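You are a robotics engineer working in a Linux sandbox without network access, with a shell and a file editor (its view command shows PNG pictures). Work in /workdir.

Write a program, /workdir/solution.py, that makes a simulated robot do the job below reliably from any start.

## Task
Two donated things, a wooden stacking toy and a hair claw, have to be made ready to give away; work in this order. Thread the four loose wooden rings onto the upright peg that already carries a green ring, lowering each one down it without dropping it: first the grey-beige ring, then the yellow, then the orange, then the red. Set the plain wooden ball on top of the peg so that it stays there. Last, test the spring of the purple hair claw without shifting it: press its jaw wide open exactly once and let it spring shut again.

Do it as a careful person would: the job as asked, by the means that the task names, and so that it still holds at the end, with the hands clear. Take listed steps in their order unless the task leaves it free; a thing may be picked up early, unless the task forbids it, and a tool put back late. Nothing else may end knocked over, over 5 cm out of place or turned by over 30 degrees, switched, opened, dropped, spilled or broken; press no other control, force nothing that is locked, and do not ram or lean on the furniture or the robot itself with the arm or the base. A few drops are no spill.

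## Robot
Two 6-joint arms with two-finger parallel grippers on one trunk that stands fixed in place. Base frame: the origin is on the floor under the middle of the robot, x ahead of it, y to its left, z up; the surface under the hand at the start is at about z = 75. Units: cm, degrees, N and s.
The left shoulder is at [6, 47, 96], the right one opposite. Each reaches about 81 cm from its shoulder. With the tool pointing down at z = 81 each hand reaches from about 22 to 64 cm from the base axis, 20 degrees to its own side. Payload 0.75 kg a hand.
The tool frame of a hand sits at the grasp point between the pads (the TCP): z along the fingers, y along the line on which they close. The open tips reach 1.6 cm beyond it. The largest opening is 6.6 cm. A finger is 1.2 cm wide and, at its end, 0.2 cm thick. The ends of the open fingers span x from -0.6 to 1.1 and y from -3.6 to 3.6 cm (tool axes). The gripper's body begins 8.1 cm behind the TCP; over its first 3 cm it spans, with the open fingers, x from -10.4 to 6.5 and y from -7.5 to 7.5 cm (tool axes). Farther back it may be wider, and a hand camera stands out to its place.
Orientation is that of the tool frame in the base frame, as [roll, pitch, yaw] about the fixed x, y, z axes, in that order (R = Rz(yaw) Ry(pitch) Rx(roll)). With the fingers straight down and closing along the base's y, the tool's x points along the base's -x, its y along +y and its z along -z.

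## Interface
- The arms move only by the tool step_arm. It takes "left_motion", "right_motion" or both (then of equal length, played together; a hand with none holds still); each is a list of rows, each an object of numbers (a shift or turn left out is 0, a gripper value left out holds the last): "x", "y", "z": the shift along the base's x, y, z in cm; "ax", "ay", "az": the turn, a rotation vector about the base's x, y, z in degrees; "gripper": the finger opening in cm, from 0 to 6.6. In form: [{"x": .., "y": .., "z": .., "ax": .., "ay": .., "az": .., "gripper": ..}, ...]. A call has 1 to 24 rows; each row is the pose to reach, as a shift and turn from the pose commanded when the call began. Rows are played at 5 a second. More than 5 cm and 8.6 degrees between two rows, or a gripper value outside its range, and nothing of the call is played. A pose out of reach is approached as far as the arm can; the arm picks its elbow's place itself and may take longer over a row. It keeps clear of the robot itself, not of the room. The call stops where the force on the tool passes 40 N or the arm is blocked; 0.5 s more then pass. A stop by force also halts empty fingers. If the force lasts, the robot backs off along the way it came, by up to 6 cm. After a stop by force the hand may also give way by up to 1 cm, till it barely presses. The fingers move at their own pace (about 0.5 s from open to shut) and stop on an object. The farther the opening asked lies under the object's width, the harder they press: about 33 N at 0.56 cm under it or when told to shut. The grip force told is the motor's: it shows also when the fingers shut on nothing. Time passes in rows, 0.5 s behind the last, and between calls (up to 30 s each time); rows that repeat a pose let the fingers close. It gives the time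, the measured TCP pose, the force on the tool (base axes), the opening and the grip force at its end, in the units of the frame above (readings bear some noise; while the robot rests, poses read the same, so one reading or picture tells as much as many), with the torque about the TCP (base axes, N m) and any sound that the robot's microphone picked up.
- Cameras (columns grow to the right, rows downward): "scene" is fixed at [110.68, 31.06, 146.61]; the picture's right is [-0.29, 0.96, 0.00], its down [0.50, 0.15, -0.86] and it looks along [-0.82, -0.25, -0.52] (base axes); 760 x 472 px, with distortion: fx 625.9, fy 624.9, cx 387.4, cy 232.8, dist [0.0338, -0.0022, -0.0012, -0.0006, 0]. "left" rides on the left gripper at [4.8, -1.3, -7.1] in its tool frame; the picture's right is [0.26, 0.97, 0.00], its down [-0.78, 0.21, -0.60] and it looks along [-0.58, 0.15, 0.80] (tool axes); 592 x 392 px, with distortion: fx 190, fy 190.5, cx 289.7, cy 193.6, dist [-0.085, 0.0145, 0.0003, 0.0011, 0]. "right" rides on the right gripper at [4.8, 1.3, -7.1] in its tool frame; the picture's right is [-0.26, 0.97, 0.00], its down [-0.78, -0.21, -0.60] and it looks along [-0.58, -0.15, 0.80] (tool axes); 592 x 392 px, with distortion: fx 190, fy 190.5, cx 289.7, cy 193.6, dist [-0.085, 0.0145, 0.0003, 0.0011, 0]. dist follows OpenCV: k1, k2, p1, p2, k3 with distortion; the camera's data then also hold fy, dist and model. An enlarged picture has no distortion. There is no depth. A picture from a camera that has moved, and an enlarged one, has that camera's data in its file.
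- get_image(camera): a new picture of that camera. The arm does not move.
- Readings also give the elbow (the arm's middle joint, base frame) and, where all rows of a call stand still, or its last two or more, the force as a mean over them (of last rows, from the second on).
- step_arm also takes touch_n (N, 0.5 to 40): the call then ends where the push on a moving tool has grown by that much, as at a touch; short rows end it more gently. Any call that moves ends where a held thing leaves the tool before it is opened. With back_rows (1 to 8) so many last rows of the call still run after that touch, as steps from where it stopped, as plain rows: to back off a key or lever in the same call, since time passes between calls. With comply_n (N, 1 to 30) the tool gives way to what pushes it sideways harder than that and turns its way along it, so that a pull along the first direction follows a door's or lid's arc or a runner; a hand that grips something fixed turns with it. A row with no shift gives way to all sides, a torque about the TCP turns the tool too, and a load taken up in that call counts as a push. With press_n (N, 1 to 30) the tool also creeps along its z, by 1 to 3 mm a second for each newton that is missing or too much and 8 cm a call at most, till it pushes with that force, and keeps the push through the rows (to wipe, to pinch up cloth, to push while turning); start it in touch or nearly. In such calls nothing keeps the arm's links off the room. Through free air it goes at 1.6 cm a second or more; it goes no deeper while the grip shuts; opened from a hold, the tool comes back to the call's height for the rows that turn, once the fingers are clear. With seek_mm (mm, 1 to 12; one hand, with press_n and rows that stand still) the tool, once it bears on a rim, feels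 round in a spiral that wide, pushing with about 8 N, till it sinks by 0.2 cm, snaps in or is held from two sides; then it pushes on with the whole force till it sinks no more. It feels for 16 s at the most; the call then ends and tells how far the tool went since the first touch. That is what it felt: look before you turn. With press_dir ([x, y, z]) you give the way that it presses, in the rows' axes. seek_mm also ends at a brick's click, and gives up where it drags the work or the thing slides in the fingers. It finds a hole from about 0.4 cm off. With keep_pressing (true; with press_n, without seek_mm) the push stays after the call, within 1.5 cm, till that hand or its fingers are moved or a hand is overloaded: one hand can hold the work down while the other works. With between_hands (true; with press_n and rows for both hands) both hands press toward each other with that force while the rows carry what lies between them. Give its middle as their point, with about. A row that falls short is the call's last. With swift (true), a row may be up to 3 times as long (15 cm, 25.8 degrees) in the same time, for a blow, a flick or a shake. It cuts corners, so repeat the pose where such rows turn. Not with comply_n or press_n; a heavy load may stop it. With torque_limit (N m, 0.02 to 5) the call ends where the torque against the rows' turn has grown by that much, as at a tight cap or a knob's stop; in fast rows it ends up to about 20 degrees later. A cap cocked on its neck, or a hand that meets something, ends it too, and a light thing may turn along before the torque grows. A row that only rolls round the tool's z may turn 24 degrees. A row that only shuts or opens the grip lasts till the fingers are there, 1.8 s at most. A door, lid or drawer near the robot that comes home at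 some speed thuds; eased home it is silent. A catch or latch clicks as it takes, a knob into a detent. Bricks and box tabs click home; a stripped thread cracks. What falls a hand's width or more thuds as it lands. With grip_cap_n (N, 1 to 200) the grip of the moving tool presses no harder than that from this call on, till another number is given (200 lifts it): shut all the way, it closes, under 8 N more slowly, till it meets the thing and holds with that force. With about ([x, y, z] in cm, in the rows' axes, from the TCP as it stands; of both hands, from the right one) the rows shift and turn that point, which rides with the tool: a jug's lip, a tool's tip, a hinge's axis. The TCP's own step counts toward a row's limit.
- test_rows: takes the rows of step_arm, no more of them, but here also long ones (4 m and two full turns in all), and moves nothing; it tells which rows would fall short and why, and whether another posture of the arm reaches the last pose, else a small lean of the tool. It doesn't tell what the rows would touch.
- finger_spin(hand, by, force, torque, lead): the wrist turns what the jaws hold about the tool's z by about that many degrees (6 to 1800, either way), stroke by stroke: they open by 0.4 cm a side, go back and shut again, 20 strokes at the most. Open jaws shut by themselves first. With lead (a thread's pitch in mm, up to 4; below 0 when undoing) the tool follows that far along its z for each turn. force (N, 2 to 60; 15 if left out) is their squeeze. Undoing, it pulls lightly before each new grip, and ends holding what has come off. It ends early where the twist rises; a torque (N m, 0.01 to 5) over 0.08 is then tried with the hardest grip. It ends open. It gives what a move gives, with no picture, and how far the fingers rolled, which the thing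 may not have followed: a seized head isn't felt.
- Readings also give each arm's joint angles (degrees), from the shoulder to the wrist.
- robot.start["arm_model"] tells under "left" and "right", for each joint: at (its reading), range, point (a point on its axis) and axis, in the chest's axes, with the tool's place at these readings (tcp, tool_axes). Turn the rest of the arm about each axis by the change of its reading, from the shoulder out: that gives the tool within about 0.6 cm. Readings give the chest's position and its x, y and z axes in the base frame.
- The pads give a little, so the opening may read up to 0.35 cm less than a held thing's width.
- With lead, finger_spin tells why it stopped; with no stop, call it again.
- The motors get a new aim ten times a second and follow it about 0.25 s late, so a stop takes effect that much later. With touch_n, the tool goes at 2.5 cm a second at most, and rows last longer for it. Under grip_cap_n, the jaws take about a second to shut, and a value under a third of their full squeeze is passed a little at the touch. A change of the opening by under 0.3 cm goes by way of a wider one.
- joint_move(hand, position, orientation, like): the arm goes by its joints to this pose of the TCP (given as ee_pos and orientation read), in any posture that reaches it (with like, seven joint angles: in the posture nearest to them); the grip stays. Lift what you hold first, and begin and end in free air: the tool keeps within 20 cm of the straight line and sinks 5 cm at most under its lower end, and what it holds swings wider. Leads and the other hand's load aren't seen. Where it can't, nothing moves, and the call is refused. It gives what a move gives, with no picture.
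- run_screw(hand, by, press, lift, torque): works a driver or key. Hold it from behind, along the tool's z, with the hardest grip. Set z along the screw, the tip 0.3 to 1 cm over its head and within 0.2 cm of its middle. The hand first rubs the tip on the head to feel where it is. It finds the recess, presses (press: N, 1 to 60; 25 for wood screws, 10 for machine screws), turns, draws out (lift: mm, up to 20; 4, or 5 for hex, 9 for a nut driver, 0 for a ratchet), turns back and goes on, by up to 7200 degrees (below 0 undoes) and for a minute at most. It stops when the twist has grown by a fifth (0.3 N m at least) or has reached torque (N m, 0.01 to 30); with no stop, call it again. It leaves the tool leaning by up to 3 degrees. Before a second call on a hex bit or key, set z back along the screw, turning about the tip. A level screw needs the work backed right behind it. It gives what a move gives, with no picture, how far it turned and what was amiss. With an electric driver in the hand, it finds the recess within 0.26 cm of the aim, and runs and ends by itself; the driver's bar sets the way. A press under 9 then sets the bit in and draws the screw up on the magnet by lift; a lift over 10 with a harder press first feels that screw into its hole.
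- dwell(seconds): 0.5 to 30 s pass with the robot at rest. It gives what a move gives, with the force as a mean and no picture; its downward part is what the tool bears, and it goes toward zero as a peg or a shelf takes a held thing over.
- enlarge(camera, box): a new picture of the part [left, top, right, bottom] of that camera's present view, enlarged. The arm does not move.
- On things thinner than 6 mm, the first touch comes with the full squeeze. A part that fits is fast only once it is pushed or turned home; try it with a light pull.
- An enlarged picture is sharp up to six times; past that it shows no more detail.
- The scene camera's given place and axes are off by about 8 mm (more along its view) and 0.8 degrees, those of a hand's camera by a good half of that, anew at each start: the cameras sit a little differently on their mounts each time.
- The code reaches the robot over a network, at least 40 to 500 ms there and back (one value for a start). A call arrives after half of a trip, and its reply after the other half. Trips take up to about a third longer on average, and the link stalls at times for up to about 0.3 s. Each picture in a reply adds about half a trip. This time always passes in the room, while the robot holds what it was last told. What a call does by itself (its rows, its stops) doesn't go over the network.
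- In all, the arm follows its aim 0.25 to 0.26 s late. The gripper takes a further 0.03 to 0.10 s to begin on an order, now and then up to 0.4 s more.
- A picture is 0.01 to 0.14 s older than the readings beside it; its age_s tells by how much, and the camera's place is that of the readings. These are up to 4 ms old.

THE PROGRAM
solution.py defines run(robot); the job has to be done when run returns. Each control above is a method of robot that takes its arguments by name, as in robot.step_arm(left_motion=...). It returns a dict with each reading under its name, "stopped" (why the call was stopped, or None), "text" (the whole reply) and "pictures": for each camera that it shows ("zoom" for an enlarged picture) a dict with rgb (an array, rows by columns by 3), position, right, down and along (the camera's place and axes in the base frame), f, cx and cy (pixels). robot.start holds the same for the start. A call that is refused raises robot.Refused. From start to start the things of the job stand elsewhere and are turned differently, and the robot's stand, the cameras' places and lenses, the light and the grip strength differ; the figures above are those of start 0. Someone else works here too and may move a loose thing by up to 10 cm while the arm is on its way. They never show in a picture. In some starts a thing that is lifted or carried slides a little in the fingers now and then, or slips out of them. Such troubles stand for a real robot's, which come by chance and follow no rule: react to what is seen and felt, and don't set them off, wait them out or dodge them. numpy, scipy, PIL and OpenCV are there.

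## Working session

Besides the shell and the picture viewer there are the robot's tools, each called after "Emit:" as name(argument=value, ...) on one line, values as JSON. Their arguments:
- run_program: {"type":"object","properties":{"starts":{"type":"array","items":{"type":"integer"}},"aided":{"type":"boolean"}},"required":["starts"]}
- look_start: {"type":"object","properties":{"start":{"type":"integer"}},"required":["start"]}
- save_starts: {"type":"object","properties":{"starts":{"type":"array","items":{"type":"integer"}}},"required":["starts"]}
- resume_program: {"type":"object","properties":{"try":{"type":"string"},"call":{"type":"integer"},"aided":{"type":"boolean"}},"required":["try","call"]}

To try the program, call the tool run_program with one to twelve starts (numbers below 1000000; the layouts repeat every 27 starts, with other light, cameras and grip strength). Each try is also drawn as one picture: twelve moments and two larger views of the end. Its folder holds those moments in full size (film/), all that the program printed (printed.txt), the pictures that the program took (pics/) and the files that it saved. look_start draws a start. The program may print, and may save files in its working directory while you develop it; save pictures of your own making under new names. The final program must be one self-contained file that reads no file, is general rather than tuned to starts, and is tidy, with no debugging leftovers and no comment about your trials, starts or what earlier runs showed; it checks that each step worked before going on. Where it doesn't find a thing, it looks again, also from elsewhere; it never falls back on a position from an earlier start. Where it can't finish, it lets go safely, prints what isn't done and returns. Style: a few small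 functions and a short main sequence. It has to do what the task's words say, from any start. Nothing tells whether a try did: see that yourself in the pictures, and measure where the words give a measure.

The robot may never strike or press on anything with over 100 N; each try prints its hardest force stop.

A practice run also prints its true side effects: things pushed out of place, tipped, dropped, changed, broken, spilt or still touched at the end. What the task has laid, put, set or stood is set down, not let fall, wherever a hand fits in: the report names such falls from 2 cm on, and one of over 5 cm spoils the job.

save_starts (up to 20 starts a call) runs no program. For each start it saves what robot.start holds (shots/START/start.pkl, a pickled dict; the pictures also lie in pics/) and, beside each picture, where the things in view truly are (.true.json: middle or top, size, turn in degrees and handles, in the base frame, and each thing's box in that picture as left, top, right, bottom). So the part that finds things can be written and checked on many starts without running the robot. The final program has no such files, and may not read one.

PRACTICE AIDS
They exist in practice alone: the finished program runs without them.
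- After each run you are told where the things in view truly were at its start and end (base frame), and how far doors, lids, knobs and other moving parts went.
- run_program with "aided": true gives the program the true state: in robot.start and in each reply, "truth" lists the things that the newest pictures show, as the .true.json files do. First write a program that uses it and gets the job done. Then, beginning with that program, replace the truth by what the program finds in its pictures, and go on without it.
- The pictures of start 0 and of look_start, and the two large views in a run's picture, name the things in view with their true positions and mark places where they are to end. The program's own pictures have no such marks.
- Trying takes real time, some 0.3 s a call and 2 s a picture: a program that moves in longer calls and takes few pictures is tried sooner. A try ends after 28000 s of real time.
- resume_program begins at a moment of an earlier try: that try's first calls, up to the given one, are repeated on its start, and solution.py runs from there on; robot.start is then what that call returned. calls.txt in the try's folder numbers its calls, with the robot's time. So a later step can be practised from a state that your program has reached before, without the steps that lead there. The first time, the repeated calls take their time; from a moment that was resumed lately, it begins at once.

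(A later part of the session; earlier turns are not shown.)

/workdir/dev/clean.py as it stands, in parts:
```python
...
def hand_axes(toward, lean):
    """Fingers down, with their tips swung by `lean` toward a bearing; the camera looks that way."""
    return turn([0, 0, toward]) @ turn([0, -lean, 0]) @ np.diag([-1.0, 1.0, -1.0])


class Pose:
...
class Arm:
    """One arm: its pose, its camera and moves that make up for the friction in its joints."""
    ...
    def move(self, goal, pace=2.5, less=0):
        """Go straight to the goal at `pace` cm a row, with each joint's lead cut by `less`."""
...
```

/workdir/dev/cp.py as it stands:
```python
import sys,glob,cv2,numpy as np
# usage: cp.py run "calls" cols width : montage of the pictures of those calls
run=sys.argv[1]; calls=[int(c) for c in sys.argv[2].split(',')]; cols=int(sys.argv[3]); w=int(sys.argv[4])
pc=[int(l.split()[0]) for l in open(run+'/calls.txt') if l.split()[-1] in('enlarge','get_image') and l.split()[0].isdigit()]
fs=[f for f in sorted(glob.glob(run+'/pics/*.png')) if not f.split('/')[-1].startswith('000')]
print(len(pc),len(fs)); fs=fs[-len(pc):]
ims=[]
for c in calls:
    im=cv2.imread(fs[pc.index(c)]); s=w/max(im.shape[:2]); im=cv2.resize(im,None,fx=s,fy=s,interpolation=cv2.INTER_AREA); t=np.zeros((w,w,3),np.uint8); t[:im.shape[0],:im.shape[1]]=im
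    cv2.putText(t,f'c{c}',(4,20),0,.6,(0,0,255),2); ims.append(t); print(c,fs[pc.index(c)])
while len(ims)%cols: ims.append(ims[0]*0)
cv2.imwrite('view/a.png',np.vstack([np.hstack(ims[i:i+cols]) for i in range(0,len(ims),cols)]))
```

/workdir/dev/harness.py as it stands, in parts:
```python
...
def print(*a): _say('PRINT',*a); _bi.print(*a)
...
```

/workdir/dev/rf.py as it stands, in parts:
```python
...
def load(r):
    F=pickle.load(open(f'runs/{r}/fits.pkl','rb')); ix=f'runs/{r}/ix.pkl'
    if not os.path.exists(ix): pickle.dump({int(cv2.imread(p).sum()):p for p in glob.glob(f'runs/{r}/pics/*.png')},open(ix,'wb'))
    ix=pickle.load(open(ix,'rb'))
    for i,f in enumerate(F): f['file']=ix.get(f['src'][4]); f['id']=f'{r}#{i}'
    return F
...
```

Emit:
run_program(starts=[220,221,222,223,224,225,226,227,232,233,234,246])

```text
start 220: the program ran to its end; ended at 375 s after 218 calls; force stops 0; side effects: none; picture: runs/029_start220/film.png
truly, at the start (base frame, cm): stacking ring middle [50.4, -15.5, 75.9], turned -153.0 degrees; stacking peg middle [38.5, -22.2, 81.3], turned 140.0 degrees; stacking ring middle [40.7, -11.5, 75.9], turned -120.0 degrees; stacking ring middle [39.1, -32.4, 75.9], turned 96.0 degrees; stacking ring middle [28.3, -19.9, 75.9], turned -91.0 degrees; wooden ball middle [59.2, -17.6, 77.2], turned 94.0 degrees; hair claw jaw middle [35.8, 0.0, 76.7], turned to -0.0 degrees (shut 0.0, open 60.0); hair claw middle [33.4, 0.0, 77.2], turned -90.0 degrees; stacking ring middle [38.5, -22.2, 77.7], turned 140.0 degrees; gift box lid middle [54.9, 27.0, 83.9], turned -88.0 degrees
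truly, at the end (base frame, cm): stacking ring middle [38.5, -22.1, 79.6], turned -120.0 degrees; stacking peg middle [38.5, -22.2, 81.3], turned 140.0 degrees; stacking ring middle [38.4, -22.3, 81.4], turned -128.0 degrees; stacking ring middle [38.5, -22.2, 83.3], turned 40.0 degrees; stacking ring middle [38.5, -22.1, 85.1], turned -33.0 degrees; wooden ball middle [38.5, -22.2, 88.3], turned 105.0 degrees; hair claw jaw middle [36.0, 0.1, 76.7], turned to -0.0 degrees (shut 0.0, open 60.0); hair claw middle [33.6, 0.1, 77.2], turned -90.0 degrees; stacking ring middle [38.5, -22.2, 77.7], turned 140.0 degrees; gift box lid middle [54.9, 27.0, 83.9], turned -88.0 degrees; packing card middle [47.0, 59.0, 75.0], turned -90.0 degrees; gift box middle [54.9, 27.0, 79.8], turned -88.0 degrees; ink pad middle [59.0, 55.0, 75.8], turned -90.0 degrees; rubber stamp middle [57.0, 65.0, 78.9], turned -90.0 degrees; song book middle [56.1, -33.0, 75.6], turned -102.0 degrees
truly, parts that move: hair claw jaw turns from 0 (shut) to 60 (open) degrees: -0 at the start, -0 to 60 on the way, -0 at the end; rear wheels turns from 0 (shut) to 360 (open) degrees: -0 at the start, -0 to -0 on the way, -0 at the end; front wheels turns from 0 (shut) to 360 (open) degrees: -0 at the start, -0 to -0 on the way, -0 at the end

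start 221: the program ran to its end; ended at 463 s after 223 calls; force stops 0; side effects: none; picture: runs/029_start221/film.png
truly, at the start (base frame, cm): stacking ring middle [51.2, -21.7, 75.9], turned 96.0 degrees; stacking peg middle [39.8, -26.6, 81.3], turned -176.0 degrees; stacking ring middle [42.0, -18.0, 75.9], turned -90.0 degrees; stacking ring middle [35.5, -36.5, 75.9], turned -63.0 degrees; stacking ring middle [30.5, -27.7, 75.9], turned 126.0 degrees; wooden ball middle [55.4, -3.7, 77.2], turned 147.0 degrees; hair claw jaw middle [35.8, -5.0, 76.7], turned to -0.0 degrees (shut 0.0, open 60.0); hair claw middle [33.4, -5.0, 77.2], turned -90.0 degrees; stacking ring middle [39.8, -26.6, 77.7], turned -176.0 degrees; gift box lid middle [54.9, 22.0, 83.9], turned -88.0 degrees; gift box middle [54.9, 22.0, 79.8], turned -88.0 degrees; nail polish bottle cap middle [53.1, -61.7, 79.5], turned -90.0 degrees; song book middle [56.1, -38.0, 75.6], turned -102.0 degrees
truly, at the end (base frame, cm): stacking ring middle [39.9, -26.5, 79.6], turned 138.0 degrees; stacking peg middle [40.0, -26.5, 81.3], turned -176.0 degrees; stacking ring middle [40.1, -26.5, 81.4], turned 12.0 degrees; stacking ring middle [39.8, -26.6, 83.3], turned -146.0 degrees; stacking ring middle [39.9, -26.5, 85.1], turned -171.0 degrees; wooden ball middle [39.9, -26.6, 88.3], turned 138.0 degrees; hair claw jaw middle [36.0, -4.9, 76.7], turned to -0.0 degrees (shut 0.0, open 60.0); hair claw middle [33.6, -4.9, 77.2], turned -90.0 degrees; gift box lid middle [54.9, 22.0, 83.9], turned -88.0 degrees; stacking ring middle [40.0, -26.5, 77.7], turned -176.0 degrees; gift box middle [54.9, 22.0, 79.8], turned -88.0 degrees; song book middle [56.1, -38.0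, 75.6], turned -102.0 degrees
truly, parts that move: hair claw jaw turns from 0 (shut) to 60 (open) degrees: -0 at the start, -0 to 60 on the way, -0 at the end; rear wheels turns from 0 (shut) to 360 (open) degrees: -0 at the start, -0 to -0 on the way, -0 at the end; front wheels turns from 0 (shut) to 360 (open) degrees: -0 at the start, -0 to -0 on the way, -0 at the end
Trying again: the arm was stopped: stopped in row 23 (left hand): the arm was blocked; the commanded pose is now the measured one.

start 222: the program ran to its end; ended at 362 s after 215 calls; force stops 0; side effects: none; picture: runs/029_start222/film.png
truly, at the start (base frame, cm): stacking ring middle [60.0, -14.6, 75.9], turned 13.0 degrees; stacking peg middle [38.0, -22.2, 81.3], turned 126.0 degrees; stacking ring middle [42.0, -13.0, 75.9], turned -90.0 degrees; stacking ring middle [36.3, -32.0, 75.9], turned 4.0 degrees; stacking ring middle [26.9, -22.1, 75.9], turned -111.0 degrees; wooden ball middle [44.6, 1.8, 77.2], turned -128.0 degrees; hair claw jaw middle [35.8, 0.0, 76.7], turned to -0.0 degrees (shut 0.0, open 60.0); gift box lid middle [54.9, 27.0, 83.9], turned -88.0 degrees; packing card middle [47.0, 59.0, 75.0], turned -90.0 degrees; ink pad middle [59.0, 55.0, 75.8], turned -90.0 degrees; gift box middle [54.9, 27.0, 79.8], turned -88.0 degrees; rubber stamp middle [57.0, 65.0, 78.9], turned -90.0 degrees; kitchen scale tare button middle [68.4, 51.5, 76.9], slid to -0.0 (shut 0.0, open 0.2); stacking ring middle [38.0, -22.2, 77.7], turned 126.0 degrees
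truly, at the end (base frame, cm): stacking ring middle [38.2, -21.9, 79.6], turned 25.0 degrees; stacking peg middle [38.1, -22.0, 81.3], turned 125.0 degrees; stacking ring middle [38.1, -21.9, 81.4], turned 25.0 degrees; stacking ring middle [38.2, -22.0, 83.3], turned -66.0 degrees; stacking ring middle [38.2, -22.0, 85.1], turned -41.0 degrees; wooden ball middle [38.1, -22.1, 88.3], turned -142.0 degrees; hair claw jaw middle [36.0, 0.1, 76.7], turned to -0.0 degrees (shut 0.0, open 60.0); hair claw middle [33.5, 0.1, 77.2], turned -90.0 degrees; stacking ring middle [38.2, -22.0, 77.7], turned 125.0 degrees; gift box lid middle [54.9, 27.0, 83.9], turned -88.0 degrees; packing card middle [47.0, 59.0, 75.0], turned -90.0 degrees; ink pad middle [59.0, 55.0, 75.8], turned -90.0 degrees; gift box middle [54.9, 27.0, 79.8], turned -88.0 degrees; rubber stamp middle [57.0, 65.0, 78.9], turned -90.0 degrees; kitchen scale tare button middle [68.4, 51.5, 76.9], slid to -0.0 (shut 0.0, open 0.2); song book middle [56.1, -33.0, 75.6], turned -102.0 degrees
truly, parts that move: hair claw jaw turns from 0 (shut) to 60 (open) degrees: -0 at the start, -0 to 60 on the way, -0 at the end; kitchen scale tare button slides from 0 (shut) to 2 (open) mm: -0 at the start, -0 to -0 on the way, -0 at the end; rear wheels turns from 0 (shut) to 360 (open) degrees: -0 at the start, -0 to -0 on the way, -0 at the end; front wheels turns from 0 (shut) to 360 (open) degrees: -0 at the start, -0 to -0 on the way, -0 at the end

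start 223: the program ran to its end; ended at 375 s after 219 calls; force stops 0; side effects: none; picture: runs/029_start223/film.png
truly, at the start (base frame, cm): stacking ring middle [50.8, -15.9, 75.9], turned 6.0 degrees; stacking peg middle [36.4, -23.7, 81.3], turned -145.0 degrees; stacking ring middle [38.5, -10.5, 75.9], turned -88.0 degrees; stacking ring middle [34.6, -34.4, 75.9], turned -120.0 degrees; stacking ring middle [23.8, -20.4, 75.9], turned 153.0 degrees; wooden ball middle [38.5, -2.6, 77.2], turned -60.0 degrees; hair claw jaw middle [30.8, 0.0, 76.7], turned to -0.0 degrees (shut 0.0, open 60.0); hair claw middle [28.4, 0.0, 77.2], turned -90.0 degrees; stacking ring middle [36.4, -23.7, 77.7], turned -145.0 degrees; song book middle [51.1, -33.0, 75.6], turned -102.0 degrees; nail polish bottle cap middle [48.1, -56.7, 79.5], turned -90.0 degrees; nail polish bottle cap middle [52.3, -55.5, 79.5], turned -90.0 degrees; nail polish bottle cap middle [47.5, -59.7, 79.5], turned -90.0 degrees; nail polish bottle cap middle [50.8, -58.2, 79.5], turned -90.0 degrees; gift box lid middle [49.9, 27.0, 83.9], turned -88.0 degrees; nail polish bottle cap middle [45.1, -61.8, 79.5], turned -90.0 degrees
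truly, at the end (base frame, cm): stacking ring middle [36.4, -23.4, 79.6], turned 33.0 degrees; stacking peg middle [36.6, -23.6, 81.3], turned -145.0 degrees; stacking ring middle [36.7, -23.4, 81.4], turned -119.0 degrees; stacking ring middle [36.5, -23.4, 83.3], turned 178.0 degrees; stacking ring middle [36.5, -23.4, 85.1], turned 40.0 degrees; wooden ball middle [36.6, -23.5, 88.3], turned -37.0 degrees; hair claw jaw middle [31.0, 0.1, 76.7], turned to -0.0 degrees (shut 0.0, open 60.0); hair claw middle [28.5, 0.1, 77.2], turned -90.0 degrees; stacking ring middle [36.6, -23.6, 77.7], turned -145.0 degrees; gift box lid middle [49.9, 27.0, 83.9], turned -88.0 degrees; packing card middle [42.0, 59.0, 75.0], turned -90.0 degrees; ink pad middle [54.0, 55.0, 75.8], turned -90.0 degrees; gift box middle [49.9, 27.0, 79.8], turned -88.0 degrees; rubber stamp middle [52.0, 65.0, 78.9], turned -90.0 degrees; song book middle [51.1, -33.0, 75.6], turned -102.0 degrees
truly, parts that move: hair claw jaw turns from 0 (shut) to 60 (open) degrees: -0 at the start, -0 to 60 on the way, -0 at the end; rear wheels turns from 0 (shut) to 360 (open) degrees: -0 at the start, -0 to -0 on the way, -0 at the end; front wheels turns from 0 (shut) to 360 (open) degrees: -0 at the start, -0 to -0 on the way, -0 at the end

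start 224: the program ran to its end; ended at 459 s after 283 calls; force stops 0; side effects: none; picture: runs/029_start224/film.png
truly, at the start (base frame, cm): stacking ring middle [49.9, -15.9, 75.9], turned -171.0 degrees; stacking peg middle [34.4, -24.5, 81.3], turned 165.0 degrees; stacking ring middle [39.6, -10.9, 75.9], turned -28.0 degrees; stacking ring middle [37.1, -33.4, 75.9], turned -178.0 degrees; stacking ring middle [25.1, -20.8, 75.9], turned 15.0 degrees; wooden ball middle [47.9, 3.8, 77.2], turned 20.0 degrees; hair claw jaw middle [30.8, 0.0, 76.7], turned to -0.0 degrees (shut 0.0, open 60.0); hair claw middle [28.4, 0.0, 77.2], turned -90.0 degrees; stacking ring middle [34.4, -24.5, 77.7], turned 165.0 degrees; song book middle [51.1, -33.0, 75.6], turned -102.0 degrees; nail polish bottle cap middle [48.1, -56.7, 79.5], turned -90.0 degrees; nail polish bottle cap middle [52.3, -55.5, 79.5], turned -90.0 degrees; nail polish bottle cap middle [50.8, -58.2, 79.5], turned -90.0 degrees; nail polish bottle cap middle [47.5, -59.7, 79.5], turned -90.0 degrees; nail polish bottle cap middle [45.1, -61.8, 79.5], turned -90.0 degrees; nail polish bottle middle [48.1, -56.7, 78.6], turned -90.0 degrees
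truly, at the end (base frame, cm): stacking ring middle [34.4, -24.5, 79.6], turned 160.0 degrees; stacking peg middle [34.4, -24.5, 81.3], turned 165.0 degrees; stacking ring middle [34.4, -24.4, 81.4], turned 2.0 degrees; stacking ring middle [34.5, -24.4, 83.3], turned 126.0 degrees; stacking ring middle [34.5, -24.4, 85.1], turned 88.0 degrees; wooden ball middle [34.5, -24.4, 88.3], turned 7.0 degrees; hair claw jaw middle [31.1, 0.0, 76.7], turned to -0.0 degrees (shut 0.0, open 60.0); hair claw middle [28.6, 0.0, 77.2], turned -90.0 degrees; stacking ring middle [34.4, -24.5, 77.7], turned 165.0 degrees; gift box lid middle [49.9, 27.0, 83.9], turned -88.0 degrees; packing card middle [42.0, 59.0, 75.0], turned -90.0 degrees; ink pad middle [54.0, 55.0, 75.8], turned -90.0 degrees; gift box middle [49.9, 27.0, 79.8], turned -88.0 degrees; rubber stamp middle [52.0, 65.0, 78.9], turned -90.0 degrees; song book middle [51.1, -33.0, 75.6], turned -102.0 degrees
truly, parts that move: hair claw jaw turns from 0 (shut) to 60 (open) degrees: -0 at the start, -0 to 60 on the way, -0 at the end; rear wheels turns from 0 (shut) to 360 (open) degrees: -0 at the start, -0 to -0 on the way, -0 at the end; front wheels turns from 0 (shut) to 360 (open) degrees: -0 at the start, -0 to -0 on the way, -0 at the end

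start 225: the program ran to its end; ended at 443 s after 259 calls; force stops 0; side effects: none; picture: runs/029_start225/film.png
truly, at the start (base frame, cm): stacking ring middle [60.2, -18.1, 75.9], turned -148.0 degrees; stacking peg middle [39.0, -24.8, 81.3], turned -40.0 degrees; stacking ring middle [42.0, -13.0, 75.9], turned -90.0 degrees; stacking ring middle [37.1, -36.3, 75.9], turned 164.0 degrees; stacking ring middle [28.7, -26.9, 75.9], turned 171.0 degrees; wooden ball middle [54.6, -5.3, 77.2], turned 89.0 degrees; hair claw jaw middle [35.8, 0.0, 76.7], turned to -0.0 degrees (shut 0.0, open 60.0); hair claw middle [33.4, 0.0, 77.2], turned -90.0 degrees; stacking ring middle [39.0, -24.8, 77.7], turned -40.0 degrees; gift box lid middle [54.9, 27.0, 83.9], turned -88.0 degrees
truly, at the end (base frame, cm): stacking ring middle [39.6, -24.5, 79.6], turned 175.0 degrees; stacking peg middle [39.4, -24.5, 81.3], turned -40.0 degrees; stacking ring middle [39.6, -24.3, 81.4], turned -88.0 degrees; stacking ring middle [39.6, -24.4, 83.3], turned 103.0 degrees; stacking ring middle [39.5, -24.3, 85.1], turned -112.0 degrees; wooden ball middle [39.5, -24.4, 88.3], turned 82.0 degrees; hair claw jaw middle [35.9, 0.0, 76.7], turned to -0.0 degrees (shut 0.0, open 60.0); hair claw middle [33.5, 0.0, 77.2], turned -90.0 degrees; stacking ring middle [39.5, -24.4, 77.7], turned -40.0 degrees; gift box lid middle [54.9, 27.0, 83.9], turned -88.0 degrees; packing card middle [47.0, 59.0, 75.0], turned -90.0 degrees; gift box middle [54.9, 27.0, 79.8], turned -88.0 degrees; rubber stamp middle [57.0, 65.0, 78.9], turned -90.0 degrees; song book middle [56.1, -33.0, 75.6], turned -102.0 degrees
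truly, parts that move: hair claw jaw turns from 0 (shut) to 60 (open) degrees: -0 at the start, -0 to 60 on the way, -0 at the end; rear wheels turns from 0 (shut) to 360 (open) degrees: -0 at the start, -0 to -0 on the way, -0 at the end; front wheels turns from 0 (shut) to 360 (open) degrees: -0 at the start, -0 to -0 on the way, -0 at the end
Trying again: the grey-beige ring does not go down the peg.

start 226: the program ran to its end; ended at 358 s after 240 calls; force stops 0; side effects: none; picture: runs/029_start226/film.png
truly, at the start (base frame, cm): stacking ring middle [53.7, -22.8, 75.9], turned 74.0 degrees; stacking peg middle [34.0, -28.0, 81.3], turned -90.0 degrees; stacking ring middle [37.5, -18.7, 75.9], turned 33.0 degrees; stacking ring middle [32.9, -36.9, 75.9], turned 100.0 degrees; stacking ring middle [24.1, -30.7, 75.9], turned 105.0 degrees; wooden ball middle [56.4, -7.6, 77.2], turned 89.0 degrees; hair claw jaw middle [30.8, -5.0, 76.7], turned to -0.0 degrees (shut 0.0, open 60.0); packing card middle [42.0, 54.0, 75.0], turned -90.0 degrees; ink pad middle [54.0, 50.0, 75.8], turned -90.0 degrees; rubber stamp middle [52.0, 60.0, 78.9], turned -90.0 degrees; gift box lid middle [49.9, 22.0, 83.9], turned -88.0 degrees; kitchen scale tare button middle [63.4, 46.5, 76.9], slid to -0.0 (shut 0.0, open 0.2); gift box middle [49.9, 22.0, 79.8], turned -88.0 degrees; stacking ring middle [34.0, -28.0, 77.7], turned -90.0 degrees; kitchen scale middle [72.0, 52.0, 75.9], turned -90.0 degrees
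truly, at the end (base frame, cm): stacking ring middle [34.1, -28.0, 79.6], turned 91.0 degrees; stacking peg middle [34.2, -27.9, 81.3], turned -91.0 degrees; stacking ring middle [34.3, -27.9, 81.4], turned 145.0 degrees; stacking ring middle [34.3, -27.9, 83.3], turned 35.0 degrees; stacking ring middle [34.3, -27.9, 85.1], turned -31.0 degrees; wooden ball middle [34.3, -27.9, 88.3], turned 85.0 degrees; hair claw jaw middle [31.2, -5.0, 76.7], turned to -0.0 degrees (shut 0.0, open 60.0); hair claw middle [28.7, -5.0, 77.2], turned -90.0 degrees; packing card middle [42.0, 54.0, 75.0], turned -90.0 degrees; stacking ring middle [34.2, -27.9, 77.7], turned -91.0 degrees; ink pad middle [54.0, 50.0, 75.8], turned -90.0 degrees; rubber stamp middle [52.0, 60.0, 78.9], turned -90.0 degrees; gift box lid middle [49.9, 22.0, 83.9], turned -88.0 degrees; kitchen scale tare button middle [63.4, 46.5, 76.9], slid to -0.0 (shut 0.0, open 0.2); gift box middle [49.9, 22.0, 79.8], turned -88.0 degrees; kitchen scale middle [72.0, 52.0, 75.9], turned -90.0 degrees
truly, parts that move: hair claw jaw turns from 0 (shut) to 60 (open) degrees: -0 at the start, -0 to 60 on the way, -0 at the end; kitchen scale tare button slides from 0 (shut) to 2 (open) mm: -0 at the start, -0 to -0 on the way, -0 at the end; rear wheels turns from 0 (shut) to 360 (open) degrees: -0 at the start, -0 to -0 on the way, -0 at the end; front wheels turns from 0 (shut) to 360 (open) degrees: -0 at the start, -0 to -0 on the way, -0 at the end

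start 227: the program ran to its end; ended at 490 s after 245 calls; force stops 0; side effects: none; picture: runs/029_start227/film.png
truly, at the start (base frame, cm): stacking ring middle [51.6, -16.8, 75.9], turned -53.0 degrees; stacking peg middle [39.0, -23.0, 81.3], turned -90.0 degrees; stacking ring middle [41.2, -14.8, 75.9], turned -91.0 degrees; stacking ring middle [38.5, -34.4, 75.9], turned -24.0 degrees; stacking ring middle [31.1, -24.4, 75.9], turned 178.0 degrees; wooden ball middle [43.1, 4.1, 77.2], turned -176.0 degrees; hair claw jaw middle [35.8, 0.0, 76.7], turned to -0.0 degrees (shut 0.0, open 60.0); hair claw middle [33.4, 0.0, 77.2], turned -90.0 degrees; nail polish bottle cap middle [53.1, -56.7, 79.5], turned -90.0 degrees; stacking ring middle [39.0, -23.0, 77.7], turned -90.0 degrees; nail polish bottle cap middle [52.5, -59.7, 79.5], turned -90.0 degrees; nail polish bottle cap middle [57.3, -55.5, 79.5], turned -90.0 degrees; nail polish bottle cap middle [50.1, -61.8, 79.5], turned -90.0 degrees; nail polish bottle cap middle [55.8, -58.2, 79.5], turned -90.0 degrees; nail polish bottle cap middle [47.7, -63.9, 79.5], turned -90.0 degrees; nail polish bottle middle [53.1, -56.7, 78.6], turned -90.0 degrees
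truly, at the end (base frame, cm): stacking ring middle [39.1, -23.0, 79.6], turned -45.0 degrees; stacking peg middle [39.1, -22.9, 81.3], turned -91.0 degrees; stacking ring middle [39.2, -23.0, 81.4], turned 23.0 degrees; stacking ring middle [39.2, -23.0, 83.3], turned -77.0 degrees; stacking ring middle [39.3, -23.0, 85.1], turned -128.0 degrees; wooden ball middle [39.2, -22.9, 88.3], turned 176.0 degrees; hair claw jaw middle [35.7, 0.0, 76.7], turned to -0.0 degrees (shut 0.0, open 60.0); hair claw middle [33.3, 0.0, 77.2], turned -90.0 degrees; stacking ring middle [39.2, -22.9, 77.7], turned -91.0 degrees; gift box lid middle [54.9, 27.0, 83.9], turned -88.0 degrees; packing card middle [47.0, 59.0, 75.0], turned -90.0 degrees; gift box middle [54.9, 27.0, 79.8], turned -88.0 degrees; ink pad middle [59.0, 55.0, 75.8], turned -90.0 degrees; rubber stamp middle [57.0, 65.0, 78.9], turned -90.0 degrees; song book middle [56.1, -33.0, 75.6], turned -102.0 degrees
truly, parts that move: hair claw jaw turns from 0 (shut) to 60 (open) degrees: -0 at the start, -0 to 60 on the way, -0 at the end; rear wheels turns from 0 (shut) to 360 (open) degrees: -0 at the start, -0 to -0 on the way, -0 at the end; front wheels turns from 0 (shut) to 360 (open) degrees: -0 at the start, -0 to -0 on the way, -0 at the end
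Trying again: the grey-beige ring is not where it was.

start 232: the program ran to its end; ended at 420 s after 234 calls; force stops 0; side effects: none; picture: runs/029_start232/film.png
truly, at the start (base frame, cm): stacking ring middle [55.6, -16.0, 75.9], turned 154.0 degrees; stacking peg middle [44.6, -24.6, 81.3], turned -98.0 degrees; stacking ring middle [47.0, -13.0, 75.9], turned -90.0 degrees; stacking ring middle [44.4, -32.9, 75.9], turned -84.0 degrees; stacking ring middle [34.7, -28.0, 75.9], turned 8.0 degrees; wooden ball middle [62.3, -4.9, 77.2], turned 147.0 degrees; hair claw jaw middle [40.8, 0.0, 76.7], turned to -0.0 degrees (shut 0.0, open 60.0); hair claw middle [38.4, 0.0, 77.2], turned -90.0 degrees; stacking ring middle [44.6, -24.6, 77.7], turned -98.0 degrees
truly, at the end (base frame, cm): stacking ring middle [44.9, -24.6, 79.6], turned -169.0 degrees; stacking peg middle [44.7, -24.5, 81.3], turned -97.0 degrees; stacking ring middle [44.9, -24.4, 81.4], turned -100.0 degrees; stacking ring middle [44.8, -24.4, 83.3], turned -136.0 degrees; stacking ring middle [44.9, -24.5, 85.1], turned 72.0 degrees; wooden ball middle [44.9, -24.5, 88.3], turned 112.0 degrees; hair claw jaw middle [40.7, 0.1, 76.7], turned to -0.0 degrees (shut 0.0, open 60.0); hair claw middle [38.3, 0.1, 77.2], turned -90.0 degrees; stacking ring middle [44.8, -24.5, 77.7], turned -97.0 degrees; gift box lid middle [59.9, 27.0, 83.9], turned -88.0 degrees; gift box middle [59.9, 27.0, 79.8], turned -88.0 degrees; packing card middle [52.0, 59.0, 75.0], turned -90.0 degrees; rubber stamp middle [62.0, 65.0, 78.9], turned -90.0 degrees; song book middle [61.1, -33.0, 75.6], turned -102.0 degrees
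truly, parts that move: hair claw jaw turns from 0 (shut) to 60 (open) degrees: -0 at the start, -0 to 60 on the way, -0 at the end; rear wheels turns from 0 (shut) to 360 (open) degrees: -0 at the start, -0 to -0 on the way, -0 at the end; front wheels turns from 0 (shut) to 360 (open) degrees: -0 at the start, -0 to -0 on the way, -0 at the end

start 233: the program ran to its end; ended at 478 s after 233 calls; force stops 0; side effects: none; picture: runs/029_start233/film.png
truly, at the start (base frame, cm): stacking ring middle [61.4, -14.6, 75.9], turned -137.0 degrees; stacking peg middle [44.8, -22.6, 81.3], turned 159.0 degrees; stacking ring middle [47.0, -13.0, 75.9], turned -90.0 degrees; stacking ring middle [43.1, -32.2, 75.9], turned 102.0 degrees; stacking ring middle [30.8, -16.5, 75.9], turned -52.0 degrees; wooden ball middle [46.4, -1.6, 77.2], turned -168.0 degrees; hair claw jaw middle [40.8, 0.0, 76.7], turned to -0.0 degrees (shut 0.0, open 60.0); hair claw middle [38.4, 0.0, 77.2], turned -90.0 degrees; stacking ring middle [44.8, -22.6, 77.7], turned 159.0 degrees; song book middle [61.1, -33.0, 75.6], turned -102.0 degrees
truly, at the end (base frame, cm): stacking ring middle [44.8, -22.6, 79.6], turned -136.0 degrees; stacking peg middle [44.8, -22.6, 81.3], turned 159.0 degrees; stacking ring middle [44.8, -22.7, 81.4], turned -109.0 degrees; stacking ring middle [45.0, -22.5, 83.3], turned 33.0 degrees; stacking ring middle [44.8, -22.7, 85.1], turned -4.0 degrees; wooden ball middle [44.9, -22.6, 88.3], turned -154.0 degrees; hair claw jaw middle [40.9, 0.1, 76.7], turned to -0.0 degrees (shut 0.0, open 60.0); hair claw middle [38.4, 0.1, 77.2], turned -89.0 degrees; stacking ring middle [44.8, -22.6, 77.7], turned 159.0 degrees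; gift box lid middle [59.9, 27.0, 83.9], turned -88.0 degrees; gift box middle [59.9, 27.0, 79.8], turned -88.0 degrees; packing card middle [52.0, 59.0, 75.0], turned -90.0 degrees; ink pad middle [64.0, 55.0, 75.8], turned -90.0 degrees; rubber stamp middle [62.0, 65.0, 78.9], turned -90.0 degrees; song book middle [61.1, -33.0, 75.6], turned -102.0 degrees
truly, parts that move: hair claw jaw turns from 0 (shut) to 60 (open) degrees: -0 at the start, -0 to 60 on the way, -0 at the end; rear wheels turns from 0 (shut) to 360 (open) degrees: -0 at the start, -0 to -0 on the way, -0 at the end; front wheels turns from 0 (shut) to 360 (open) degrees: -0 at the start, -0 to -0 on the way, -0 at the end
Trying again: the orange ring is not where it was.

start 234: the program ran to its end; ended at 472 s after 245 calls; force stops 0; side effects: none; picture: runs/029_start234/film.png
truly, at the start (base frame, cm): stacking ring middle [52.5, -16.0, 75.9], turned -122.0 degrees; stacking peg middle [37.0, -23.1, 81.3], turned -91.0 degrees; stacking ring middle [41.1, -8.4, 75.9], turned 163.0 degrees; stacking ring middle [34.7, -33.4, 75.9], turned -129.0 degrees; stacking ring middle [23.8, -19.4, 75.9], turned 114.0 degrees; wooden ball middle [63.5, -9.1, 77.2], turned -3.0 degrees; hair claw jaw middle [35.8, 0.0, 76.7], turned to -0.0 degrees (shut 0.0, open 60.0); stacking ring middle [37.0, -23.1, 77.7], turned -91.0 degrees; hair claw middle [33.4, 0.0, 77.2], turned -90.0 degrees; song book middle [56.1, -33.0, 75.6], turned -102.0 degrees; nail polish bottle cap middle [53.1, -56.7, 79.5], turned -90.0 degrees; gift box lid middle [54.9, 27.0, 83.9], turned -88.0 degrees; nail polish bottle cap middle [52.5, -59.7, 79.5], turned -90.0 degrees;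 nail polish bottle cap middle [50.1, -61.8, 79.5], turned -90.0 degrees; nail polish bottle cap middle [47.7, -63.9, 79.5], turned -90.0 degrees; rice cake bag middle [33.6, -63.9, 76.4], turned -167.0 degrees
truly, at the end (base frame, cm): stacking ring middle [37.1, -23.0, 79.6], turned -112.0 degrees; stacking peg middle [37.1, -23.0, 81.3], turned -91.0 degrees; stacking ring middle [37.2, -22.8, 81.4], turned 103.0 degrees; stacking ring middle [37.2, -22.8, 83.3], turned 162.0 degrees; stacking ring middle [37.1, -22.8, 85.1], turned 2.0 degrees; wooden ball middle [37.1, -22.9, 88.3], turned -26.0 degrees; hair claw jaw middle [35.7, 0.1, 76.7], turned to -0.0 degrees (shut 0.0, open 60.0); hair claw middle [33.2, 0.2, 77.2], turned -90.0 degrees; stacking ring middle [37.1, -23.0, 77.7], turned -91.0 degrees; gift box lid middle [54.9, 27.0, 83.9], turned -88.0 degrees; packing card middle [47.0, 59.0, 75.0], turned -90.0 degrees; gift box middle [54.9, 27.0, 79.8], turned -88.0 degrees; ink pad middle [59.0, 55.0, 75.8], turned -90.0 degrees; rubber stamp middle [57.0, 65.0, 78.9], turned -90.0 degrees; song book middle [56.1, -33.0, 75.6], turned -102.0 degrees
truly, parts that move: hair claw jaw turns from 0 (shut) to 60 (open) degrees: -0 at the start, -0 to 60 on the way, -0 at the end; rear wheels turns from 0 (shut) to 360 (open) degrees: -0 at the start, -0 to -0 on the way, -0 at the end; front wheels turns from 0 (shut) to 360 (open) degrees: -0 at the start, -0 to -0 on the way, -0 at the end
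Trying again: the grey-beige ring is not where it was.
Trying again: the ball is not between the fingers.

start 246: the program ran to its end; ended at 376 s after 230 calls; force stops 0; side effects: none; picture: runs/029_start246/film.png
truly, at the start (base frame, cm): stacking ring middle [59.1, -22.6, 75.9], turned -118.0 degrees; stacking peg middle [44.0, -28.0, 81.3], turned -90.0 degrees; stacking ring middle [45.9, -19.2, 75.9], turned -103.0 degrees; stacking ring middle [39.6, -38.0, 75.9], turned -126.0 degrees; stacking ring middle [34.3, -29.5, 75.9], turned 87.0 degrees; wooden ball middle [57.9, -0.5, 77.2], turned 164.0 degrees; hair claw jaw middle [40.8, -5.0, 76.7], turned to -0.0 degrees (shut 0.0, open 60.0); stacking ring middle [44.0, -28.0, 77.7], turned -90.0 degrees; packing card middle [52.0, 54.0, 75.0], turned -90.0 degrees; gift box lid middle [59.9, 22.0, 83.9], turned -88.0 degrees; rubber stamp middle [62.0, 60.0, 78.9], turned -90.0 degrees; ink pad middle [64.0, 50.0, 75.8], turned -90.0 degrees
truly, at the end (base frame, cm): stacking ring middle [44.1, -28.1, 79.6], turned -117.0 degrees; stacking peg middle [44.1, -28.0, 81.3], turned -90.0 degrees; stacking ring middle [44.2, -28.0, 81.4], turned -11.0 degrees; stacking ring middle [44.2, -27.9, 83.3], turned 167.0 degrees; stacking ring middle [44.2, -27.8, 85.1], turned 151.0 degrees; wooden ball middle [44.2, -27.9, 88.3], turned 126.0 degrees; hair claw jaw middle [40.9, -5.1, 76.7], turned to -0.0 degrees (shut 0.0, open 60.0); hair claw middle [38.5, -5.1, 77.2], turned -90.0 degrees; stacking ring middle [44.1, -28.0, 77.7], turned -90.0 degrees; gift box lid middle [59.9, 22.0, 83.9], turned -88.0 degrees; gift box middle [59.9, 22.0, 79.8], turned -88.0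 degrees; packing card middle [52.0, 54.0, 75.0], turned -90.0 degrees; rubber stamp middle [62.0, 60.0, 78.9], turned -90.0 degrees; ink pad middle [64.0, 50.0, 75.8], turned -90.0 degrees; song book middle [61.1, -38.0, 75.6], turned -102.0 degrees
truly, parts that move: hair claw jaw turns from 0 (shut) to 60 (open) degrees: -0 at the start, -0 to 60 on the way, -0 at the end; rear wheels turns from 0 (shut) to 360 (open) degrees: -0 at the start, -0 to -0 on the way, -0 at the end; front wheels turns from 0 (shut) to 360 (open) degrees: -0 at the start, -0 to -0 on the way, -0 at the end
Trying again: the orange ring is not where it was.
```

```bash
cd /workdir; head -6 runs/029_start221/calls.txt; ls runs/029_start221 runs/029_start221/film; for r in 225 234; do echo; grep -v test_rows runs/029_start$r/calls.txt | awk '{printf "%s%s ", $1,substr($4,1,1)}'; done; python3 - <<'E'
import pickle,numpy as np
for s in range(27):
    d=pickle.load(open(f'shots/{s}/start.pkl','rb'))
    if d['left_ee_pos'][1]<35: print(s,d['left_ee_pos'],d['left_orientation'],d['left_joint angles'],d['right_ee_pos'])
E
```

```text
1 6.0 s step_arm
2 7.2 s step_arm
3 7.6 s enlarge
4 11.6 s joint_move
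5 12.0 s enlarge
6 13.2 s enlarge
runs/029_start221:
calls.txt
film
film.png
pics
printed.txt
solution.py

runs/029_start221/film:
00_0s.png
01_24s.png
02_50s.png
03_70s.png
04_98s.png
05_125s.png
06_162s.png
07_204s.png
08_257s.png
09_303s.png
10_378s.png
11_463s.png

1s 2e 3j 4e 5e 6j 7s 8e 9s 10e 11e 12j 13g 15j 16e 18j 19e 20e 21s 22e 23s 24s 25e 26s 27e 28s 29s 30s 31s 32s 33e 34s 35s 37j 38e 39s 40s 41e 42s 43s 44s 45e 46s 48s 49j 50e 51s 52s 53e 54s 55s 56s 57s 58s 59s 60e 61s 62e 63s 64e 65s 66e 67s 68e 69s 70s 71j 72e 73s 75j 76e 77e 78s 79e 80s 81s 82s 83e 84s 85e 86s 87s 88s 89e 90s 91s 93j 94e 95s 96s 97s 98e 99s 100s 101s 102s 103s 104s 105s 106e 107s 108s 109s 110s 111s 112e 113s 114e 115s 116e 117s 118e 119s 120s 121j 122e 124j 125e 126e 127s 128e 129s 130e 131s 132e 133s 134e 135s 136s 138j 139e 140s 141e 142s 143s 144s 145s 146s 147s 148s 149e 150s 151s 152e 153s 154e 155s 156e 157s 158s 159j 160e 162j 163e 164e 165s 166e 167s 168e 169s 170e 171s 172e 173s 174s 176j 177e 178s 179e 180s 181s 182s 183s 184s 185e 186s 187e 188s 189e 190s 191s 192j 193e 195j 196e 197e 198s 199s 200s 201e 202s 203s 204s 205e 206s 207e 208s 209s 210s 211s 212s 213s 214e 215s 216s 218j 219e 220s 221s 222e 223s 224s 225s 226s 227s 228s 229s 230e 231s 232s 233e 234s 235e 236s 237s 238j 239e 241j 242e 243e 244s 245s 246e 247s 248s 249e 250s 251e 252s 253s 254e 255s 256s 257s 258e 259s 
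1s 2e 3j 4e 5e 6j 7s 8e 9s 10e 11e 12j 13g 15j 16e 18j 19e 20e 21s 22e 23s 24e 25s 26e 28j 29e 30e 31s 32e 33s 34s 35e 36s 37e 38s 39e 40s 41s 43j 44e 45s 46s 47e 48s 49s 50e 51s 52e 53s 54e 55s 56e 57s 58e 59s 60s 61j 62e 64j 65e 66e 67s 68e 69s 70e 71s 72e 73s 74s 75e 76s 77s 79j 80e 81s 82s 83e 84s 85s 86s 87e 88s 89e 90s 91e 92s 93e 94s 95e 96s 97s 98j 99e 101j 102e 103e 104s 105e 106s 107e 108s 109e 110s 111e 112s 113s 115j 116e 117s 118s 119e 120s 121s 122s 123s 124s 125e 126s 127e 128s 129e 130s 131e 132s 133s 134j 135e 139j 140e 141e 142s 143e 144s 145e 146s 147e 148s 149e 150s 151s 153j 154e 155s 156e 157s 158s 159e 160s 161e 162s 163e 164s 165s 166j 167e 169j 170e 171e 172s 173s 174e 175s 176s 177e 178s 179e 180s 181s 182s 183s 184s 185s 186s 187e 188s 190j 191e 192e 193s 194s 195e 196s 197s 198e 199s 200e 201s 202s 203s 204s 205s 206s 207s 208e 209s 210s 212j 213e 214s 215s 216e 217s 218e 219s 220e 221s 222e 223s 224s 225j 226e 227s 229j 230e 231e 232s 233e 234s 235s 236e 237s 238s 239e 240e 241s 242s 243s 244e 245s 6 [29.01, 1.32, 106.02] [179.2, -0.4, 179.9] [63.3, 38.1, 0.0, 32.4, 0.0, 110.5, 63.2] [39.98, -33.51, 106.33]
11 [29.02, 1.74, 106.07] [179.3, -0.3, 179.9] [63.1, 36.2, 0.0, 35.7, 0.0, 108.9, 63.0] [35.89, -44.79, 112.84]
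12 [29.02, 0.7, 106.04] [179.3, -0.3, 179.9] [63.6, 41.0, 0.0, 26.9, 0.0, 112.9, 63.5] [29.14, -30.04, 114.48]
14 [29.01, -0.03, 105.87] [179.1, -0.5, 179.9] [63.9, 48.5, 0.0, 12.7, 0.1, 119.8, 63.8] [32.78, -46.98, 118.35]
15 [29.04, 0.58, 106.03] [179.2, -0.3, 179.9] [63.6, 42.0, 0.0, 25.0, 0.0, 113.8, 63.5] [34.95, -29.98, 106.3]
16 [28.95, 1.96, 106.07] [179.3, -0.4, -180.0] [63.0, 35.4, 0.0, 37.1, 0.1, 108.3, 62.9] [34.43, -36.82, 113.81]
17 [28.75, 3.87, 106.07] [179.3, -0.4, 179.9] [62.2, 29.1, 0.0, 47.9, 0.0, 103.8, 62.1] [31.85, -30.79, 109.2]
19 [28.96, 1.53, 106.08] [179.2, -0.3, -180.0] [63.2, 37.1, 0.0, 34.1, 0.0, 109.7, 63.2] [40.55, -40.04, 106.33]
23 [29.05, 0.31, 106.4] [179.9, -0.1, 179.9] [63.7, 43.2, 0.0, 22.0, 0.1, 114.9, 63.6] [29.42, -33.07, 112.76]
25 [29.04, 0.76, 106.1] [179.3, -0.3, 179.9] [63.5, 40.8, 0.0, 27.2, 0.0, 112.8, 63.4] [26.17, -32.65, 119.38]
26 [29.01, 0.35, 105.98] [179.2, -0.5, 179.9] [63.7, 43.6, 0.0, 22.2, 0.2, 115.2, 63.6] [29.62, -29.55, 117.31]
```

Emit:
save_starts(starts=[221])

```text
shots/221: start.pkl, pics/000_scene.true.json, pics/000_right.true.json, pics/000_left.true.json
```

View /workdir/runs/029_start221/film.png

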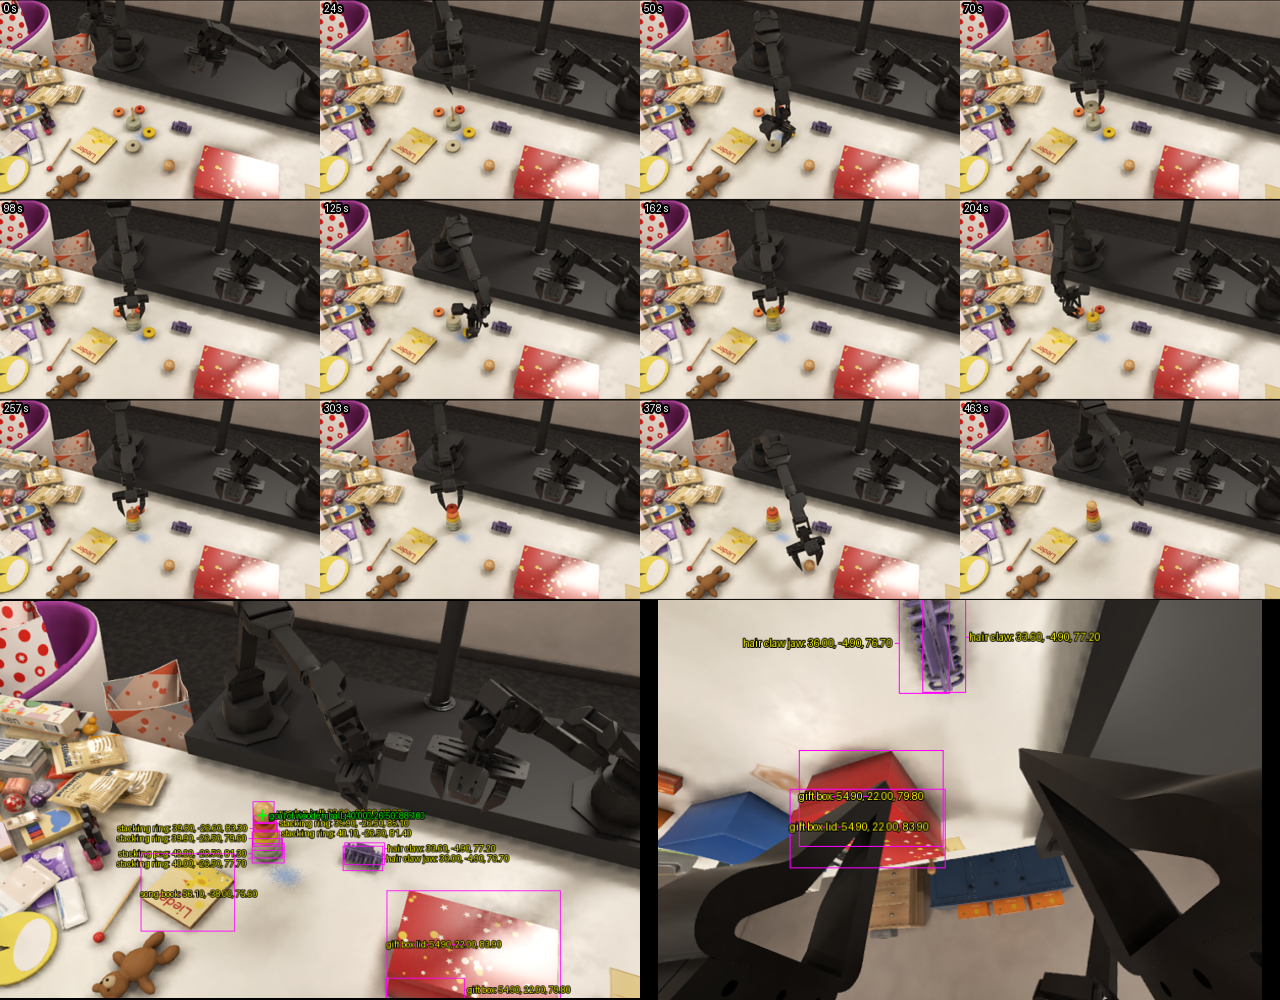

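```bash
cd /workdir; python3 - <<'E'
import pickle,glob
d=pickle.load(open('shots/221/start.pkl','rb')); print(d['left_ee_pos'],d['left_orientation'],d['left_joint angles'],d['right_ee_pos'],d['arm_model']['left']['range'])
for p in sorted(glob.glob('runs/02[1248]*/log.pkl')):
    L=pickle.load(open(p,'rb')); m=[(k,r) for n,k,r in L if 'left_motion' in k]
    if m: print(p[5:-8],L[0][2]['left_joint angles'][3],[(len(k['left_motion']),r['time'],r['left_ee_pos'],r['left_joint angles']) for k,r in m])
E
cat dev/clean.py > solution.py; cat >> solution.py <<'E'

def run(robot):
    left = Arm(robot, "left")
    for i in range(2):
        try: left.move(Pose([38, 46, 108], hand_axes(0, 0)))
        except Failed as e: print(e)
        print([l for l in left.reading["text"].split("\n") if not l.startswith(("right","chest"))])
E
python3 dev/cp.py runs/029_start225 "41,45,50,53,60,62" 3 400; cp view/a.png view/b.png;  python3 dev/cp.py runs/029_start234 "174,177,179,187,200,208" 3 400; python3 -c "
import cv2,numpy as np
a,b=cv2.imread('view/a.png'),cv2.imread('view/b.png'); cv2.imwrite('view/a.png',np.vstack([b[:270],b[400:670],a[:270],a[400:670]]))"
```

```text
[29.01, -0.09, 105.98] [179.3, -0.4, 179.9] [63.9, 49.4, 0.0, 10.7, 0.1, 120.7, 63.9] [31.25, -40.39, 112.71] [[-175.0, 175.0], [-104.0, 70.0], [0.0, 0.0], [2.0, 178.0], [-175.0, 175.0], [-105.0, 126.0], [-175.0, 175.0]]
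021_start12 26.9 [(23, 5.3, [37.88, 46.2, 108.71], [0.6, -7.3, 0.0, 93.2, 1.2, 94.5, 1.0])]
021_start16 37.1 [(23, 5.2, [37.96, 46.19, 108.65], [0.7, -7.3, 0.0, 93.3, 1.1, 94.2, 0.8])]
021_start6 32.4 [(23, 5.3, [37.87, 46.16, 108.57], [0.8, -7.4, 0.0, 93.6, 1.1, 94.2, 1.2])]
022_start15 25.0 [(23, 5.2, [37.94, 46.05, 108.64], [0.9, -7.1, 0.0, 93.1, 1.3, 94.5, 1.0])]
022_start19 34.1 [(23, 5.2, [37.99, 46.15, 108.62], [0.7, -7.2, 0.0, 93.2, 1.2, 94.3, 0.7])]
022_start25 27.2 [(23, 5.3, [37.75, 46.16, 108.74], [0.6, -7.7, 0.0, 93.5, 1.4, 94.3, 0.9])]
022_start26 22.2 [(23, 5.3, [37.98, 46.29, 108.55], [0.4, -7.2, 0.0, 93.3, 1.4, 94.2, 0.6])]
024_start33 44.4 [(22, 5.0, [37.84, 46.08, 108.52], [0.8, -7.4, 0.0, 93.6, 1.3, 94.2, 1.0])]
028_start110 34.3 [(23, 5.3, [37.79, 46.07, 108.55], [1.0, -7.6, 0.0, 93.7, 1.0, 94.1, 1.3])]
028_start120 45.2 [(22, 5.1, [37.88, 46.11, 108.55], [0.7, -7.3, 0.0, 93.5, 1.3, 94.2, 0.9])]
028_start122 17.7 [(23, 5.3, [37.85, 46.09, 108.79], [0.9, -7.4, 0.0, 93.2, 1.2, 94.6, 1.0])]
83 83
41 runs/029_start225/pics/052_zoom.png
45 runs/029_start225/pics/057_zoom.png
50 runs/029_start225/pics/063_zoom.png
53 runs/029_start225/pics/067_zoom.png
60 runs/029_start225/pics/076_zoom.png
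62 runs/029_start225/pics/078_zoom.png
91 91
174 runs/029_start234/pics/210_zoom.png
177 runs/029_start234/pics/213_zoom.png
179 runs/029_start234/pics/216_zoom.png
187 runs/029_start234/pics/224_zoom.png
200 runs/029_start234/pics/238_zoom.png
208 runs/029_start234/pics/247_zoom.png
```

Emit:
run_program(starts=[221], aided=true)

```text
start 221: the program ran to its end; ended at 7 s after 2 calls; force stops 0; side effects: none; picture: runs/031_start221/film.png
truly, at the start (base frame, cm): stacking ring middle [51.2, -21.7, 75.9], turned 96.0 degrees; stacking peg middle [39.8, -26.6, 81.3], turned -176.0 degrees; stacking ring middle [42.0, -18.0, 75.9], turned -90.0 degrees; stacking ring middle [35.5, -36.5, 75.9], turned -63.0 degrees; stacking ring middle [30.5, -27.7, 75.9], turned 126.0 degrees; wooden ball middle [55.4, -3.7, 77.2], turned 147.0 degrees; hair claw jaw middle [35.8, -5.0, 76.7], turned to -0.0 degrees (shut 0.0, open 60.0); hair claw middle [33.4, -5.0, 77.2], turned -90.0 degrees; stacking ring middle [39.8, -26.6, 77.7], turned -176.0 degrees; gift box lid middle [54.9, 22.0, 83.9], turned -88.0 degrees; gift box middle [54.9, 22.0, 79.8], turned -88.0 degrees; nail polish bottle cap middle [53.1, -61.7, 79.5], turned -90.0 degrees; song book middle [56.1, -38.0, 75.6], turned -102.0 degrees
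truly, at the end (base frame, cm): stacking ring middle [51.2, -21.7, 75.9], turned 96.0 degrees; stacking peg middle [39.8, -26.6, 81.3], turned -176.0 degrees; stacking ring middle [42.0, -18.0, 75.9], turned -90.0 degrees; stacking ring middle [35.5, -36.5, 75.9], turned -63.0 degrees; stacking ring middle [30.5, -27.7, 75.9], turned 126.0 degrees; wooden ball middle [55.4, -3.7, 77.2], turned 147.0 degrees; hair claw jaw middle [35.8, -5.0, 76.7], turned to -0.0 degrees (shut 0.0, open 60.0); gift box lid middle [54.9, 22.0, 83.9], turned -88.0 degrees; gift box middle [54.9, 22.0, 79.8], turned -88.0 degrees; stacking ring middle [39.8, -26.6, 77.7], turned -176.0 degrees; hair claw middle [33.4, -5.0, 77.2], turned -90.0 degrees; nail polish bottle cap middle [53.1, -61.7, 79.5], turned -90.0 degrees; song book middle [56.1, -38.0, 75.6], turned -102.0 degrees
truly, parts that move: hair claw jaw turns from 0 (shut) to 60 (open) degrees: -0 at the start, -0 to -0 on the way, -0 at the end
the arm was stopped: stopped in row 23 (left hand): the arm was blocked; the commanded pose is now the measured one
['time: 6.0', 'left_ee_pos: [43.76, 13.1, 109.77]', 'left_orientation: [-178.0, 1.0, -179.7]', 'left_wrist_force: [-9.0, 7.9, -9.0]', 'left_torque: [0.29, 0.22, 0.0]', 'left_width: 6.61', 'left_finger_force: 0.0', 'left_joint angles: [41.6, 49.8, 0.0, 1.1, 1.1, 127.1, 42.5]', 'left_elbow: [26.0, 29.06, 110.62]', "left joints allow a turn about the tool's z of: [0.0, 0.0]", 'stops so far: 1', 'stopped in row 23 (left hand): the arm was blocked; the commanded pose is now the measured one']
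['time: 7.2', 'left_ee_pos: [43.77, 13.1, 109.75]', 'left_orientation: [-178.0, 1.0, -179.7]', 'left_wrist_force: [-7.6, 7.3, -6.6]', 'left_torque: [0.25, 0.18, 0.05]', 'left_width: 6.61', 'left_finger_force: 0.0', 'left_joint angles: [41.6, 49.8, 0.0, 1.1, 1.1, 127.1, 42.5]', 'left_elbow: [26.0, 29.06, 110.62]', 'left hand out of reach, approached as far as the arm can: row 1 (row 1: joint 3, 5 at its end (1 is at the shoulder); short by 2.5 cm and 0.0 degrees)', "left joints allow a turn about the tool's z of: [0.0, 0.0]", 'stops so far: 1']
```

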